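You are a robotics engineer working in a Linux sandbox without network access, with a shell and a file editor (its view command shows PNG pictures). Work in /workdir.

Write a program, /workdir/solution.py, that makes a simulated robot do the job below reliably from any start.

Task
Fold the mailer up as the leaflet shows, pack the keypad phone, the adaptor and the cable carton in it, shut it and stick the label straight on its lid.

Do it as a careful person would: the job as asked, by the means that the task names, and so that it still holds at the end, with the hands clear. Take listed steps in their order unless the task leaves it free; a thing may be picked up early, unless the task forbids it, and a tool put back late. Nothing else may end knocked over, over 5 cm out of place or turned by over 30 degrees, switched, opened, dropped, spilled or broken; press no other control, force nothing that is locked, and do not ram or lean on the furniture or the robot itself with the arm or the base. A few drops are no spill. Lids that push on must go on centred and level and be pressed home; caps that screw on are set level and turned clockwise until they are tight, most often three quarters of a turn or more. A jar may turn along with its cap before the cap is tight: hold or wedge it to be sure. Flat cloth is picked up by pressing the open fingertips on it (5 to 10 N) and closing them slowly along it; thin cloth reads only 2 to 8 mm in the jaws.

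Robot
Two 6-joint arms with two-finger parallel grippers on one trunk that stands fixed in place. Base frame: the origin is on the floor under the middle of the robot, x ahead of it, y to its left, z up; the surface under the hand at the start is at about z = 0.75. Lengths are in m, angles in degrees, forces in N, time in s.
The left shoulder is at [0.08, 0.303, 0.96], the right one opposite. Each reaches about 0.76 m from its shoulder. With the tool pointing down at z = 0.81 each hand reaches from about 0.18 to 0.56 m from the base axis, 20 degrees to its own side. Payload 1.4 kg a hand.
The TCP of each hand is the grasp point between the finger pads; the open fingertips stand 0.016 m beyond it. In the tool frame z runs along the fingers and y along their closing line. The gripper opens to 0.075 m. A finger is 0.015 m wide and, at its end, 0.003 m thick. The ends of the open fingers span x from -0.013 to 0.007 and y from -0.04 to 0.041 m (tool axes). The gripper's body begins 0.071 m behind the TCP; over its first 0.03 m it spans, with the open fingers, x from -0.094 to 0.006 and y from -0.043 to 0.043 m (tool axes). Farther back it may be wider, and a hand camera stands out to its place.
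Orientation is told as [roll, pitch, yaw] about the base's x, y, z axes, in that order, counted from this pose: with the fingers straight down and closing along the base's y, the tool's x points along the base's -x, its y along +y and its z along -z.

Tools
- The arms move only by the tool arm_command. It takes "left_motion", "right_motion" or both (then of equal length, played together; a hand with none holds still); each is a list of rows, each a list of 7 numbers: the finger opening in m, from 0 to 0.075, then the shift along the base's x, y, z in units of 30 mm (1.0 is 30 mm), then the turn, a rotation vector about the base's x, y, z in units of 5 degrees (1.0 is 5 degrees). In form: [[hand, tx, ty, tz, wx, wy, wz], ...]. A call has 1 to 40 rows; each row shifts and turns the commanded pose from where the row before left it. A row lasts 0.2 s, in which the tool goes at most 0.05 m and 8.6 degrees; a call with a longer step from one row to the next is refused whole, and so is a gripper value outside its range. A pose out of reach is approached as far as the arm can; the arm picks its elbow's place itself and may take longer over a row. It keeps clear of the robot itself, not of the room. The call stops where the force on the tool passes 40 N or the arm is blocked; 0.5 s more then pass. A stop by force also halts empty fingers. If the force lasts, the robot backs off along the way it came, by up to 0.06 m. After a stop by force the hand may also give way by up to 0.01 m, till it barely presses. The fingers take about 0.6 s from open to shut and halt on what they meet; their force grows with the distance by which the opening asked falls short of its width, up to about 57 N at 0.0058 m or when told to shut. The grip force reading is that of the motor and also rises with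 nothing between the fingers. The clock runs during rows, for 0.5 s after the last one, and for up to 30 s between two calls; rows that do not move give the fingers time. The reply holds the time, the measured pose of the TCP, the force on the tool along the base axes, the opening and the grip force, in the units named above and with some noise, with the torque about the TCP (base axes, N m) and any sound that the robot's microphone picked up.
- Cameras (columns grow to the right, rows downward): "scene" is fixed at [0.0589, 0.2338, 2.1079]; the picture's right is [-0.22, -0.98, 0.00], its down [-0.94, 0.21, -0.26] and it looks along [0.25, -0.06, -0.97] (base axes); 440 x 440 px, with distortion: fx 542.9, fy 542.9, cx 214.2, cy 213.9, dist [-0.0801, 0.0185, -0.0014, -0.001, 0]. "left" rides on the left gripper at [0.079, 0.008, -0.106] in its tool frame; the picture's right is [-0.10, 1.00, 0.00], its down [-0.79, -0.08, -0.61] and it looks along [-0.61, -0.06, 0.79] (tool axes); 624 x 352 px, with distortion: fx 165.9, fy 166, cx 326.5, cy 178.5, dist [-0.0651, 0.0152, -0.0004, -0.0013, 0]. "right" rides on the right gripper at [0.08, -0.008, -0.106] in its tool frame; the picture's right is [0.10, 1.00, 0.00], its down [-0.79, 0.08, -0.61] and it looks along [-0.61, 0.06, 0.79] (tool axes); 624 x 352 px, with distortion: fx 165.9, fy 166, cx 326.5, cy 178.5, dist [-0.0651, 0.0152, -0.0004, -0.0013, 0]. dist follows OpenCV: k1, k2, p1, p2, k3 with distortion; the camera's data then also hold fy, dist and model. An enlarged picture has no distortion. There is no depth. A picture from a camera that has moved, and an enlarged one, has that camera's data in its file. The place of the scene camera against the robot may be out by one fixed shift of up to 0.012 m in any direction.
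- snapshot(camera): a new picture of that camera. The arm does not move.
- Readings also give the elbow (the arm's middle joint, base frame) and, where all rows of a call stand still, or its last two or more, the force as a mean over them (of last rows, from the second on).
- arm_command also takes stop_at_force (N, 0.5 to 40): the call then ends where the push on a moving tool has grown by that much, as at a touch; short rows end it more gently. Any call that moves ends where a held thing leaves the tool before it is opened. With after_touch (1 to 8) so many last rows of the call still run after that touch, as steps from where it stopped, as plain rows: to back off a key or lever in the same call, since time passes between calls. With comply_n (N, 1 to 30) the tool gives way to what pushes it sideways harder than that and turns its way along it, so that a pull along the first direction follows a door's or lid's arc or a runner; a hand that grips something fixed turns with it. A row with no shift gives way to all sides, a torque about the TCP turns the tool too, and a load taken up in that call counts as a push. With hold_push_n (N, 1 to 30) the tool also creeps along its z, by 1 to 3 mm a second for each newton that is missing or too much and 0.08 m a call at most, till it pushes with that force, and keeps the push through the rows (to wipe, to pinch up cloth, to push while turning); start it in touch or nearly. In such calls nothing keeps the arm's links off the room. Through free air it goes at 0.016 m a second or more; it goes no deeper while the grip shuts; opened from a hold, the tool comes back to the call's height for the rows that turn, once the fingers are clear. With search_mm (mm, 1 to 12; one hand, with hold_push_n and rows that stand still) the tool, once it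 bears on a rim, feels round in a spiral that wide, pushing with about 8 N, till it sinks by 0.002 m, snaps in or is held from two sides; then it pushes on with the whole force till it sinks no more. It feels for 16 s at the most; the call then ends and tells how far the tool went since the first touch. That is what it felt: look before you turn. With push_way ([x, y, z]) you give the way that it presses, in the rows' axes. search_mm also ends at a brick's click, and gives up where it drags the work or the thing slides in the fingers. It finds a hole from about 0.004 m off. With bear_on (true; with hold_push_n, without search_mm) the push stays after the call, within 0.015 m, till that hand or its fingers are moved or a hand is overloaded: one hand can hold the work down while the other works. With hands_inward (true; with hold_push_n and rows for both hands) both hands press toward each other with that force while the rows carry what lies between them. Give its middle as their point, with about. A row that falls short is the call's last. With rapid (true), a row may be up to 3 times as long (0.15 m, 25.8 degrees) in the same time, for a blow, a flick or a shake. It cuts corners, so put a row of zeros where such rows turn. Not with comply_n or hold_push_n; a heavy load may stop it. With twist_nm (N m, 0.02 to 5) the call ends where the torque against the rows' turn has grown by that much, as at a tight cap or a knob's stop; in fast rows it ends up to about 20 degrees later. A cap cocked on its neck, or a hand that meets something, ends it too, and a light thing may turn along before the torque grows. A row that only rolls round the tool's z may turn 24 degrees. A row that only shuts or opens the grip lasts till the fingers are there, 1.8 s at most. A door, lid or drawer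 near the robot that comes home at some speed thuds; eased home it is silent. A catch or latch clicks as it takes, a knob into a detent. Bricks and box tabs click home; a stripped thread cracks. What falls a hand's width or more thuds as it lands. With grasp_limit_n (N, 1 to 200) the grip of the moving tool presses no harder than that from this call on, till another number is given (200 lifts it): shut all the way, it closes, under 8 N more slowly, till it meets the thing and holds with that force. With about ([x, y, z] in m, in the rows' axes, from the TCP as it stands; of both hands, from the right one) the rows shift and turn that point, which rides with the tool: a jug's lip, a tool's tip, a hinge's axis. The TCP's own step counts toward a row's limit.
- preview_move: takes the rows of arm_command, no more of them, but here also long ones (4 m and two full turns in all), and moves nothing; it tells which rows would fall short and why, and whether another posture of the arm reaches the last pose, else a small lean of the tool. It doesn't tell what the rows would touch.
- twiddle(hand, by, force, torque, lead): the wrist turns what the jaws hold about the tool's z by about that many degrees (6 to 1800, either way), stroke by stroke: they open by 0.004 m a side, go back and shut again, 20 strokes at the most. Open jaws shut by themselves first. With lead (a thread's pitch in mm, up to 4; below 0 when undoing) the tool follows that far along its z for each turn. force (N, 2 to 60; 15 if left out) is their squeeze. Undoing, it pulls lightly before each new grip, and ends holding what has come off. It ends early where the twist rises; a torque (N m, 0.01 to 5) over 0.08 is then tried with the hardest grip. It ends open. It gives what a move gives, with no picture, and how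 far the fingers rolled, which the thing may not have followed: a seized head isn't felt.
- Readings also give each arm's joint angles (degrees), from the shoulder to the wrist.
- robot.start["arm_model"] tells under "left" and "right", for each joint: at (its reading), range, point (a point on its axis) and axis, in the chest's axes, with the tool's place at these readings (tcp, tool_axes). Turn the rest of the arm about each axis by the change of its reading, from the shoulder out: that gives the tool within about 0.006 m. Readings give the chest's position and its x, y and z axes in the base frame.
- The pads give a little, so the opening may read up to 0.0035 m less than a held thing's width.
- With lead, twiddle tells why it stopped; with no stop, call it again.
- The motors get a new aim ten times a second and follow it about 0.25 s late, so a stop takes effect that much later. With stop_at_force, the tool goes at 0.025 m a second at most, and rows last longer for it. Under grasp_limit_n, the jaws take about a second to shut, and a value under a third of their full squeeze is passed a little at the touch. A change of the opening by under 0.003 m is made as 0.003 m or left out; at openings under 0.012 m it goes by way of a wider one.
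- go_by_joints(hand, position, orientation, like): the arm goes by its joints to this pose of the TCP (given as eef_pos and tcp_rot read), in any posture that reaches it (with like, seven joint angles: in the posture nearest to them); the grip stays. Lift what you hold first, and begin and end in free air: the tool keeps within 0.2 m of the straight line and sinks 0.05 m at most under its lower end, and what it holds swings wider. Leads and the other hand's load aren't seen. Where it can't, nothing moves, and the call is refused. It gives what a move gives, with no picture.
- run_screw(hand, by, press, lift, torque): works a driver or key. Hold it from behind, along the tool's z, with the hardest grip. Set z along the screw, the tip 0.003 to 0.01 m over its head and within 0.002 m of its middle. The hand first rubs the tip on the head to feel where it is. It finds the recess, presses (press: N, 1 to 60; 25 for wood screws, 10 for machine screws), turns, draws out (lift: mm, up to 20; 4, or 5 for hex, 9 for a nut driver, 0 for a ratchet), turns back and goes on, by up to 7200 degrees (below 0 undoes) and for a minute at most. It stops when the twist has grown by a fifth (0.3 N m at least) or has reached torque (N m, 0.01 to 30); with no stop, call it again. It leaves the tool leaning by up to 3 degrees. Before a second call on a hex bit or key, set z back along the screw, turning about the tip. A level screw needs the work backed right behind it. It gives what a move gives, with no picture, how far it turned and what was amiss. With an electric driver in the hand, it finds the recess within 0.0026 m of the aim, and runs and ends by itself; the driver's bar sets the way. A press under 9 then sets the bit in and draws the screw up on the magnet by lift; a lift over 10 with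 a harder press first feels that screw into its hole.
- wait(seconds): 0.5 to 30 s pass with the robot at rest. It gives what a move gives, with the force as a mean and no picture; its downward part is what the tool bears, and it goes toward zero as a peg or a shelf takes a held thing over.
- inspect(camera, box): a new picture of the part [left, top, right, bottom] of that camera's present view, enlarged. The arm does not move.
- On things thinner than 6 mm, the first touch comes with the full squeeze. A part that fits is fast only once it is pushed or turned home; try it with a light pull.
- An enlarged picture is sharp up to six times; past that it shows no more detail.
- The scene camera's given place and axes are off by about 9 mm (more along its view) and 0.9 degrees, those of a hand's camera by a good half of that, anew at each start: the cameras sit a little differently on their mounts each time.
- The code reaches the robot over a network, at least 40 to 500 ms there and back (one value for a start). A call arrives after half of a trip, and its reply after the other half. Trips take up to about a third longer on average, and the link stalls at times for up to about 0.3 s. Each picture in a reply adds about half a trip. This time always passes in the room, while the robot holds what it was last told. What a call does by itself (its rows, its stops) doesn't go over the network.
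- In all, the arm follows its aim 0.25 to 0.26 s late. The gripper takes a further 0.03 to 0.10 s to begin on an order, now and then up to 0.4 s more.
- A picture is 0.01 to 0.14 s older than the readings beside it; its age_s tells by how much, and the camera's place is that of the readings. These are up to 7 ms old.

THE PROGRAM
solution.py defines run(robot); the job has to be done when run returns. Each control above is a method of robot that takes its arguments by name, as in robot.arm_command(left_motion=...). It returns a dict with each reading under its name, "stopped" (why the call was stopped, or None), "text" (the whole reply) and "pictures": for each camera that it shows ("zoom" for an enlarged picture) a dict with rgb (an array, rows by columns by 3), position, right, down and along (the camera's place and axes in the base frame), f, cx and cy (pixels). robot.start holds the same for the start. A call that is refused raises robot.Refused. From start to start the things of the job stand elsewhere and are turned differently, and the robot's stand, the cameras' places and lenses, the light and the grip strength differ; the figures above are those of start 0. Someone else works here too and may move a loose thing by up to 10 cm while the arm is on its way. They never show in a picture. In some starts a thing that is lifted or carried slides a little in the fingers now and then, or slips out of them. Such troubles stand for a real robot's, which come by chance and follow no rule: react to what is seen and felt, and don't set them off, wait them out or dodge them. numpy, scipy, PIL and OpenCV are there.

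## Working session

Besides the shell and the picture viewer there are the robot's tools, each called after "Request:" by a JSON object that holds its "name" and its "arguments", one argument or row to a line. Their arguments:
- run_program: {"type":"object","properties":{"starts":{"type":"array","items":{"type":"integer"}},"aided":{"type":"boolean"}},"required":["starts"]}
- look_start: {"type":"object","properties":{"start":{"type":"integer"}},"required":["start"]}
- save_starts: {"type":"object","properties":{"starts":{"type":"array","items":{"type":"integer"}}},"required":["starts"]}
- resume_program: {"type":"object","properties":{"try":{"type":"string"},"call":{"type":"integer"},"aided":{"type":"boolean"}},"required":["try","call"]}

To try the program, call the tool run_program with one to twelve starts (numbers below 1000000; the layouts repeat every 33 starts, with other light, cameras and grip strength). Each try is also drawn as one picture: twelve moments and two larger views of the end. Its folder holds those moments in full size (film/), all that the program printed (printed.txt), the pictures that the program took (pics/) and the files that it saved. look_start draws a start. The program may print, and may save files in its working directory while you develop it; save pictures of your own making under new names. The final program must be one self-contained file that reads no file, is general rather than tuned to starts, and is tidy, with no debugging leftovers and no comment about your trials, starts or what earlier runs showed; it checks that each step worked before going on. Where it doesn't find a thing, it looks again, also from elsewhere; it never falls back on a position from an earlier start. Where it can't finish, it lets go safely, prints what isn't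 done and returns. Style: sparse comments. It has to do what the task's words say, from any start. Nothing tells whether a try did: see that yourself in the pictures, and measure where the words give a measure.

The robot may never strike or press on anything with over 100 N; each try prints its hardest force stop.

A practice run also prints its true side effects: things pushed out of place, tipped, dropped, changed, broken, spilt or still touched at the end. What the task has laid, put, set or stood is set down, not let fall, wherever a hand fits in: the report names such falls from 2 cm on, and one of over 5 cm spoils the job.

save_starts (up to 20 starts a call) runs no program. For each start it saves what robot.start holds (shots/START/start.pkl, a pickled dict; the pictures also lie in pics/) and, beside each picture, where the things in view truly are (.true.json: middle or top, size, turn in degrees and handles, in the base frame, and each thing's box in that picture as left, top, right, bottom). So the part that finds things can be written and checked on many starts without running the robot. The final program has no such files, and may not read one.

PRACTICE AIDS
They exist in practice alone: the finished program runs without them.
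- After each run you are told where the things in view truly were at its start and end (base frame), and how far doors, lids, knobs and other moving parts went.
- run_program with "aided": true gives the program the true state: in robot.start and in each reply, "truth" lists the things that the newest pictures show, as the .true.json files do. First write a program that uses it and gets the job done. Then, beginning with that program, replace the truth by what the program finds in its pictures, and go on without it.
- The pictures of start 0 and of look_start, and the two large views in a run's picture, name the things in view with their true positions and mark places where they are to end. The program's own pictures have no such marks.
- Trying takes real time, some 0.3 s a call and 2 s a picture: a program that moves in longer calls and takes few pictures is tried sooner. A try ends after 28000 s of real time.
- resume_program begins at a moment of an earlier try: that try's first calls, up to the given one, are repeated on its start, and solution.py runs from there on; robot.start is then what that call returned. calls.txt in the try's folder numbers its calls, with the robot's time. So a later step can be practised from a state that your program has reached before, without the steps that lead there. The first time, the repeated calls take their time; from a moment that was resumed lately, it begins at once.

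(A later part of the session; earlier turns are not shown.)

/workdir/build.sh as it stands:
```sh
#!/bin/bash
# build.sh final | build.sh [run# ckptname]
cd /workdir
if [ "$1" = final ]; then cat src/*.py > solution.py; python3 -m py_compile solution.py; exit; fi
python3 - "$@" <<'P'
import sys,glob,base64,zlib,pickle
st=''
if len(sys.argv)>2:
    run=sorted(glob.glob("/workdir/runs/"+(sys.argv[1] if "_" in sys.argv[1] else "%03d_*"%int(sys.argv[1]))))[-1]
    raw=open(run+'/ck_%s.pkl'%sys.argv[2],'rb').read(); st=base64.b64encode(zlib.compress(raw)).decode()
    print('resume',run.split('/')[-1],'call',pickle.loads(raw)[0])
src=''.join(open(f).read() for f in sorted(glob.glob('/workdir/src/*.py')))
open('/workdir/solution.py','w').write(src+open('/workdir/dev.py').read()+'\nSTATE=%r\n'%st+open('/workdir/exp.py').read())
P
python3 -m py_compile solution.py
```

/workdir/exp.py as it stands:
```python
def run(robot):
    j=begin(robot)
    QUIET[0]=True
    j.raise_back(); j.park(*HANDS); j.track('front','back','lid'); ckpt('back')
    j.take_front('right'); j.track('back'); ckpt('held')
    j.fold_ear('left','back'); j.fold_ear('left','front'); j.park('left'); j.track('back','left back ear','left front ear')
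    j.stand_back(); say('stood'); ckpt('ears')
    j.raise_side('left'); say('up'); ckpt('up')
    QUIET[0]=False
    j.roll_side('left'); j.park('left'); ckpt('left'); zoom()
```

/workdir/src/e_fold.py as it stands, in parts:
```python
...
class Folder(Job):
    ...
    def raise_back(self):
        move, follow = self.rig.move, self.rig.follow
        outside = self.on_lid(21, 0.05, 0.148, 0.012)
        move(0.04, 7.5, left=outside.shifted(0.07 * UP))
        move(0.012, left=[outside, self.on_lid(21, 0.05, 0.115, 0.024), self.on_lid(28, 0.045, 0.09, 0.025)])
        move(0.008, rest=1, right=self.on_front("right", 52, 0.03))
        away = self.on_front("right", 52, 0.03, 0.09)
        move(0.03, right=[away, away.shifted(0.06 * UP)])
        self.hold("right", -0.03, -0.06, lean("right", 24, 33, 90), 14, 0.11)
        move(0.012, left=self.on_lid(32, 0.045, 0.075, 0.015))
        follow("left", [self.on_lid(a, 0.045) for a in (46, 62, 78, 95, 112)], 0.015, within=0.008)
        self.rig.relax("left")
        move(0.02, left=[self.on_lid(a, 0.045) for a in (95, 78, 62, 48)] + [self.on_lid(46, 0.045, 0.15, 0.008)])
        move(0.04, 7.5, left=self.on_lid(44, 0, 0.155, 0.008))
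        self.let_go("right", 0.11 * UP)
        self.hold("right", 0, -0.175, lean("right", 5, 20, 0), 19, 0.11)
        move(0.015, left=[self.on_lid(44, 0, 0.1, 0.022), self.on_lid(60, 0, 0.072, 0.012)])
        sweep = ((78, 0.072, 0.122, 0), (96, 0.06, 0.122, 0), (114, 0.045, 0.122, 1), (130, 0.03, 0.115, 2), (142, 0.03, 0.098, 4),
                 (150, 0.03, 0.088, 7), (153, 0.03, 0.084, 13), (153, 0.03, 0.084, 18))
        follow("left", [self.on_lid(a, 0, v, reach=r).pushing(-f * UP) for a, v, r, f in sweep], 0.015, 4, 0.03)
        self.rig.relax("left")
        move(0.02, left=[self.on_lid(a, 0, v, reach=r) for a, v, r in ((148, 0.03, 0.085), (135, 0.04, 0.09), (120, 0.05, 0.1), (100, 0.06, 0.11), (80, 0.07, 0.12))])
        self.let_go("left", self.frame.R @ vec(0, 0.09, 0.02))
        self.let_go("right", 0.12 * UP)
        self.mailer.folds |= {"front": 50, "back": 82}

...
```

Request:
{"name": "resume_program", "arguments": {
  "try": "041_start22",
  "call": 99,
  "aided": true
}}

```text
start 22: the program ran to its end; ended at 331 s after 86 calls; force stops 0; side effects: mp box front is still touched; picture: runs/052_start22/film.png
truly, at the start (base frame, m): mailer middle [0.383, -0.005, 0.751], turned -96.0 degrees; keypad phone middle [0.407, 0.303, 0.758], turned 165.0 degrees; mailer inside top [0.387, -0.005, 0.753], turned -96.0 degrees; adaptor middle [0.557, 0.204, 0.761], turned -84.0 degrees; cable carton middle [0.68, 0.129, 0.759], turned 166.0 degrees; label middle [0.544, -0.313, 0.825], turned -106.0 degrees; mailer right front ear middle [0.287, -0.111, 0.751], turned to -0.0 degrees (shut 90.0, open 0.0); mailer right outer wall middle [0.369, -0.132, 0.751], turned to -0.0 degrees (shut 90.0, open 0.0); mailer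 right wall top middle [0.365, -0.166, 0.751], turned to 0.0 degrees (shut 90.0, open 0.0); mailer front wall middle [0.299, 0.005, 0.751], turned to -0.0 degrees (shut 90.0, open 0.0); mailer right inner wall middle [0.361, -0.2, 0.751], turned to 0.0 degrees (shut 90.0, open 0.0); mailer right back ear middle [0.454, -0.13, 0.751], turned to 0.0 degrees (shut 90.0, open 0.0); mailer back wall middle [0.468, -0.014, 0.751], turned to -0.0 degrees (shut 90.0, open 0.0); mailer left front ear middle [0.313, 0.12, 0.751], turned to -0.0 degrees (shut 90.0, open 0.0); mailer left wall top middle [0.401, 0.157, 0.751], turned to 0.0 degrees (shut 90.0, open 0.0); mailer left inner wall middle [0.405, 0.191, 0.751], turned to 0.0 degrees (shut 90.0, open 0.0)
truly, at the end (base frame, m): mailer middle [0.368, 0.01, 0.751], turned -77.0 degrees; keypad phone middle [0.407, 0.303, 0.758], turned 165.0 degrees; mailer inside top [0.372, 0.011, 0.753], turned -77.0 degrees; adaptor middle [0.557, 0.204, 0.761], turned -84.0 degrees; cable carton middle [0.68, 0.129, 0.759], turned 166.0 degrees; label middle [0.544, -0.313, 0.825], turned -106.0 degrees; mailer front wall middle [0.314, -0.002, 0.783], turned to 87.5 degrees (shut 90.0, open 0.0); mailer right front ear middle [0.34, -0.116, 0.782], turned to 0.1 degrees (shut 90.0, open 0.0); mailer right outer wall middle [0.397, -0.114, 0.752], turned to 0.7 degrees (shut 90.0, open 0.0); mailer back wall middle [0.429, 0.024, 0.782], turned to 76.0 degrees (shut 90.0, open 0.0); mailer right wall top middle [0.405, -0.148, 0.752], turned to 1.2 degrees (shut 90.0, open 0.0); mailer right back ear middle [0.457, -0.089, 0.78], turned to -6.5 degrees (shut 90.0, open 0.0); mailer left front ear middle [0.317, 0.092, 0.783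], turned to 91.0 degrees (shut 90.0, open 0.0); mailer lid middle [0.448, 0.028, 0.864], turned to 0.1 degrees (shut 90.0, open 0.0); mailer right inner wall middle [0.412, -0.182, 0.754], turned to 0.8 degrees (shut 90.0, open 0.0); mailer right lid wing middle [0.472, -0.077, 0.864], turned to 0.1 degrees (shut 90.0, open 0.0)
truly, parts that move: mailer right front ear turns from 90 (shut) to 0 (open) degrees: -0 at the start, -0 to 0.1 on the way, 0.1 at the end; mailer right outer wall turns from 90 (shut) to 0 (open) degrees: -0 at the start, -0 to 2.6 on the way, 0.7 at the end; mailer right wall top turns from 90 (shut) to 0 (open) degrees: 0 at the start, -1 to 5.5 on the way, 1.2 at the end; mailer front wall turns from 90 (shut) to 0 (open) degrees: -0 at the start, -0 to 87.7 on the way, 87.5 at the end; mailer right inner wall turns from 90 (shut) to 0 (open) degrees: 0 at the start, 0 to 1.4 on the way, 0.8 at the end; mailer right back ear turns from 90 (shut) to 0 (open) degrees: 0 at the start, -15.3 to 0.2 on the way, -6.5 at the end; mailer back wall turns from 90 (shut) to 0 (open) degrees: -0 at the start, -0 to 144.7 on the way, 76 at the end; mailer left front ear turns from 90 (shut) to 0 (open) degrees: -0 at the start, -0 to 172 on the way, 91 at the end
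  [127] STOP stopped in row 1 (left hand): the arm was blocked (hand on something o
   track [356.   9.] 12.7 {'front': 49, 'back': 80, 'lid': -4} 0.61
132 seen m[9 -6 2] -1 llwg=2
== ckpt back call 132
  [134] >> right hand out of reach, approached as far as the arm can: row 3 (row 3: the arm would meet the robot's body; short by 0.003 m and 0.0 degrees)
   track [356.  11.] 13.2 {'back': 77} 0.49
138 seen m[10 -6 1] -0 bw=75 fw=83 rbe=-7
== ckpt held call 138
   track [356.  11.] 13.3 {'back': 72, 'left back ear': 86, 'left front ear': 87} 0.5
163 seen m[9 -6 1] -0 bw=70 fw=83 lfe=93 rbe=-6
166 stood m[9 -6 1] -0 bw=79 fw=83 lbe=-7 llwg=2 rbe=-6
== ckpt ears call 166
  [169] >> left hand out of reach, approached as far as the arm can: row 3 (row 3: the arm would meet the robot's body; short by 0.014 m and 0.0 degrees)
  [172] >> left hand out of reach, approached as far as the arm can: row 1 (row 1: the arm would meet the robot's body; short by 0.008 m and 1.0 degrees)
173 up m[11 -4 1] -0 bw=76 fw=87 lfe=93 rbe=-6
== ckpt up call 173
174 follow+4 L[-2 79 106] F[-2 1 0] w0 m[11 -4 1] -0 bw=76 fw=87 lbe=-7 lfe=93 llwg=2
175 follow+4 L[0 77 100] F[-2 1 0] w20 m[11 -4 1] -0 bw=76 fw=87 lbe=-7 lfe=93 llwg=2
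176 follow+4 L[0 77 86] F[-1 2 -1] w45 m[11 -4 1] -0 bw=76 fw=87 lbe=-7 lfe=93 llwg=2
177 follow+4 L[0 78 72] F[-1 3 0] w58 m[11 -4 1] -0 bw=76 fw=87 lbe=-7 lfe=93 llwg=2
178 follow+4 L[-1 79 55] F[0 1 1] w58 m[11 -4 1] -0 bw=76 fw=88 lbe=-7 lfe=93 llwg=2
179 follow+4 L[1 80 43] F[-1 1 1] w50 m[11 -4 1] -0 bw=76 fw=88 lbe=-7 lfe=93 llwg=2
180 follow+4 L[0 85 30] F[-2 1 0] w36 m[11 -4 1] -0 bw=76 fw=88 lbe=-7 lfe=93 llwg=2
181 roll_side+5 L[-1 95 19] F[0 2 7] w2 g55 m[11 -4 1] -0 bw=76 fw=88 lbe=-7 lfe=91 llwg=2
182 roll_side+6 L[-1 92 18] F[-1 0 0] w40 m[11 -4 1] -0 bw=76 fw=88 lbe=-7 lfe=91 llwg=2
183 let_go+4 L[2 90 108] F[0 1 0] w40 m[11 -4 1] -0 bw=76 fw=88 lbe=-7 lfe=91 llwg=2
== ckpt left call 184
```

```bash
cd /workdir
sed -i 's/(153, 0.03, 0.084, 13), (153, 0.03, 0.084, 18))/(153, 0.03, 0.084, 13))/' src/e_fold.py; ./build.sh 41 cracked
```

```text
resume 041_start22 call 99
```

Request:
{"name": "resume_program", "arguments": {
  "try": "041_start22",
  "call": 99,
  "aided": true
}}

```text
start 22: the program ran to its end; ended at 337 s after 90 calls; force stops 0; side effects: mp box front is still touched; picture: runs/053_start22/film.png
truly, at the start (base frame, m): mailer middle [0.383, -0.005, 0.751], turned -96.0 degrees; keypad phone middle [0.407, 0.303, 0.758], turned 165.0 degrees; mailer inside top [0.387, -0.005, 0.753], turned -96.0 degrees; adaptor middle [0.557, 0.204, 0.761], turned -84.0 degrees; cable carton middle [0.68, 0.129, 0.759], turned 166.0 degrees; label middle [0.544, -0.313, 0.825], turned -106.0 degrees; mailer right front ear middle [0.287, -0.111, 0.751], turned to -0.0 degrees (shut 90.0, open 0.0); mailer right outer wall middle [0.369, -0.132, 0.751], turned to -0.0 degrees (shut 90.0, open 0.0); mailer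 right wall top middle [0.365, -0.166, 0.751], turned to 0.0 degrees (shut 90.0, open 0.0); mailer front wall middle [0.299, 0.005, 0.751], turned to -0.0 degrees (shut 90.0, open 0.0); mailer right inner wall middle [0.361, -0.2, 0.751], turned to 0.0 degrees (shut 90.0, open 0.0); mailer right back ear middle [0.454, -0.13, 0.751], turned to 0.0 degrees (shut 90.0, open 0.0); mailer back wall middle [0.468, -0.014, 0.751], turned to -0.0 degrees (shut 90.0, open 0.0); mailer left front ear middle [0.313, 0.12, 0.751], turned to -0.0 degrees (shut 90.0, open 0.0); mailer left wall top middle [0.401, 0.157, 0.751], turned to 0.0 degrees (shut 90.0, open 0.0); mailer left inner wall middle [0.405, 0.191, 0.751], turned to 0.0 degrees (shut 90.0, open 0.0)
truly, at the end (base frame, m): mailer middle [0.423, 0.007, 0.751], turned -93.0 degrees; keypad phone middle [0.407, 0.303, 0.758], turned 165.0 degrees; mailer inside top [0.427, 0.006, 0.753], turned -93.0 degrees; adaptor middle [0.557, 0.204, 0.761], turned -84.0 degrees; cable carton middle [0.68, 0.129, 0.759], turned 166.0 degrees; label middle [0.544, -0.313, 0.825], turned -106.0 degrees; mailer front wall middle [0.368, 0.009, 0.783], turned to 87.2 degrees (shut 90.0, open 0.0); mailer right front ear middle [0.362, -0.107, 0.782], turned to 0.1 degrees (shut 90.0, open 0.0); mailer right outer wall middle [0.417, -0.121, 0.752], turned to 0.7 degrees (shut 90.0, open 0.0); mailer back wall middle [0.483, 0.004, 0.783], turned to 78.7 degrees (shut 90.0, open 0.0); mailer right wall top middle [0.415, -0.156, 0.752], turned to 1.1 degrees (shut 90.0, open 0.0); mailer right back ear middle [0.479, -0.113, 0.781], turned to -5.5 degrees (shut 90.0, open 0.0); mailer left front ear middle [0.396, 0.1, 0.783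], turned to 89.9 degrees (shut 90.0, open 0.0); mailer lid middle [0.499, 0.003, 0.865], turned to 1.1 degrees (shut 90.0, open 0.0); mailer right lid wing middle [0.493, -0.105, 0.865], turned to 0.1 degrees (shut 90.0, open 0.0); mailer right inner wall middle [0.413, -0.19, 0.754], turned to 1.2 degrees (shut 90.0, open 0.0)
truly, parts that move: mailer right front ear turns from 90 (shut) to 0 (open) degrees: -0 at the start, -0 to 0.1 on the way, 0.1 at the end; mailer right outer wall turns from 90 (shut) to 0 (open) degrees: -0 at the start, -0.1 to 2.7 on the way, 0.7 at the end; mailer right wall top turns from 90 (shut) to 0 (open) degrees: 0 at the start, -1 to 5.3 on the way, 1.1 at the end; mailer front wall turns from 90 (shut) to 0 (open) degrees: -0 at the start, -0 to 87.2 on the way, 87.2 at the end; mailer right inner wall turns from 90 (shut) to 0 (open) degrees: 0 at the start, 0 to 1.4 on the way, 1.2 at the end; mailer right back ear turns from 90 (shut) to 0 (open) degrees: 0 at the start, -15.5 to 0.2 on the way, -5.5 at the end; mailer back wall turns from 90 (shut) to 0 (open) degrees: -0 at the start, -0 to 144.7 on the way, 78.7 at the end; mailer left front ear turns from 90 (shut) to 0 (open) degrees: -0 at the start, -0 to 172 on the way, 89.9 at the end
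   track [410.  10.] -2.6 {'front': 49, 'back': 80, 'lid': -2} 0.8
131 seen m[11 -4 2] -0 
== ckpt back call 131
   track [411.  11.] -2.5 {'back': 78} 0.46
138 seen m[12 -4 1] -1 bw=76 fw=83 rbe=-6
== ckpt held call 138
   track [411.  11.] -2.3 {'back': 64, 'left back ear': 86, 'left front ear': 87} 0.58
164 seen m[11 -4 1] -1 bw=62 fw=83 lbe=87 lfe=96 rbe=-6
167 stood m[11 -4 1] -1 bw=79 fw=83 lbe=87 lfe=96 llwg=2 rbe=-6
== ckpt ears call 167
177 up m[12 -4 1] -1 bw=77 fw=87 lbe=87 lfe=96 liw=6 llwg=2 low=82 lwt=6
== ckpt up call 177
178 follow+4 L[-1 85 112] F[-3 3 -1] w0 m[12 -4 1] -1 fw=87 lbe=91 lfe=96 liw=7 llwg=2 low=91 lwt=8
179 follow+4 L[-1 76 103] F[0 2 1] w20 m[12 -4 1] -1 fw=87 lbe=91 lfe=96 liw=14 llwg=2 low=91 lwt=28
180 follow+4 L[0 71 89] F[0 2 1] w45 m[12 -4 1] -1 fw=87 lbe=94 lfe=96 liw=14 llwg=2 low=91 lwt=51
181 follow+4 L[0 72 77] F[-3 1 2] w58 m[12 -4 1] -1 fw=87 lbe=94 lfe=96 liw=16 llwg=2 low=90 lwt=66
182 follow+4 L[1 75 57] F[-1 0 3] w58 m[12 -4 1] -1 bw=77 fw=87 lbe=93 lfe=96 liw=36 llwg=2 low=89 lwt=70
183 follow+4 L[1 81 43] F[1 0 3] w50 m[12 -4 1] -1 bw=77 fw=87 lbe=90 lfe=96 liw=59 llwg=2 low=88 lwt=68
184 follow+4 L[2 84 32] F[0 -2 2] w36 m[12 -4 1] -1 bw=77 fw=87 lbe=90 lfe=94 liw=86 llwg=2 low=89 lwt=62
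185 roll_side+5 L[2 93 30] F[-1 1 10] w8 g50 m[12 -5 1] -1 bw=78 fw=87 lbe=90 lfe=90 liw=121 llwg=2 low=90 lwt=58
186 roll_side+6 L[3 87 24] F[0 -1 2] w40 m[12 -5 1] -1 bw=79 fw=87 lbe=89 lfe=90 liw=103 llwg=2 low=89 lwt=50
187 let_go+4 L[-3 90 109] F[-2 0 -2] w40 m[12 -5 1] -1 fw=87 lbe=87 lfe=90 liw=64 llwg=2 low=51 lwt=36
== ckpt left call 188
```

```bash
cd /workdir; ls; cat build.sh; wc -l src/*.py dev.py exp.py; nproc; free -g
```

```text
__pycache__
build.sh
dev.py
exp.py
lib.py
pics
runs
shots
solution.py
src
start0
tools
view
#!/bin/bash
# build.sh final | build.sh [run# ckptname]
cd /workdir
if [ "$1" = final ]; then cat src/*.py > solution.py; python3 -m py_compile solution.py; exit; fi
python3 - "$@" <<'P'
import sys,glob,base64,zlib,pickle
st=''
if len(sys.argv)>2:
    run=sorted(glob.glob("/workdir/runs/"+(sys.argv[1] if "_" in sys.argv[1] else "%03d_*"%int(sys.argv[1]))))[-1]
    raw=open(run+'/ck_%s.pkl'%sys.argv[2],'rb').read(); st=base64.b64encode(zlib.compress(raw)).decode()
    print('resume',run.split('/')[-1],'call',pickle.loads(raw)[0])
src=''.join(open(f).read() for f in sorted(glob.glob('/workdir/src/*.py')))
open('/workdir/solution.py','w').write(src+open('/workdir/dev.py').read()+'\nSTATE=%r\n'%st+open('/workdir/exp.py').read())
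P
python3 -m py_compile solution.py
  296 src/a_core.py
  226 src/b_see.py
  124 src/c_eyes.py
   87 src/d_job.py
  185 src/e_fold.py
  123 dev.py
   10 exp.py
 1051 total
2
               total        used        free      shared  buff/cache   available
Mem:               3           0           3           0           0           3
Swap:              0           0           0
```

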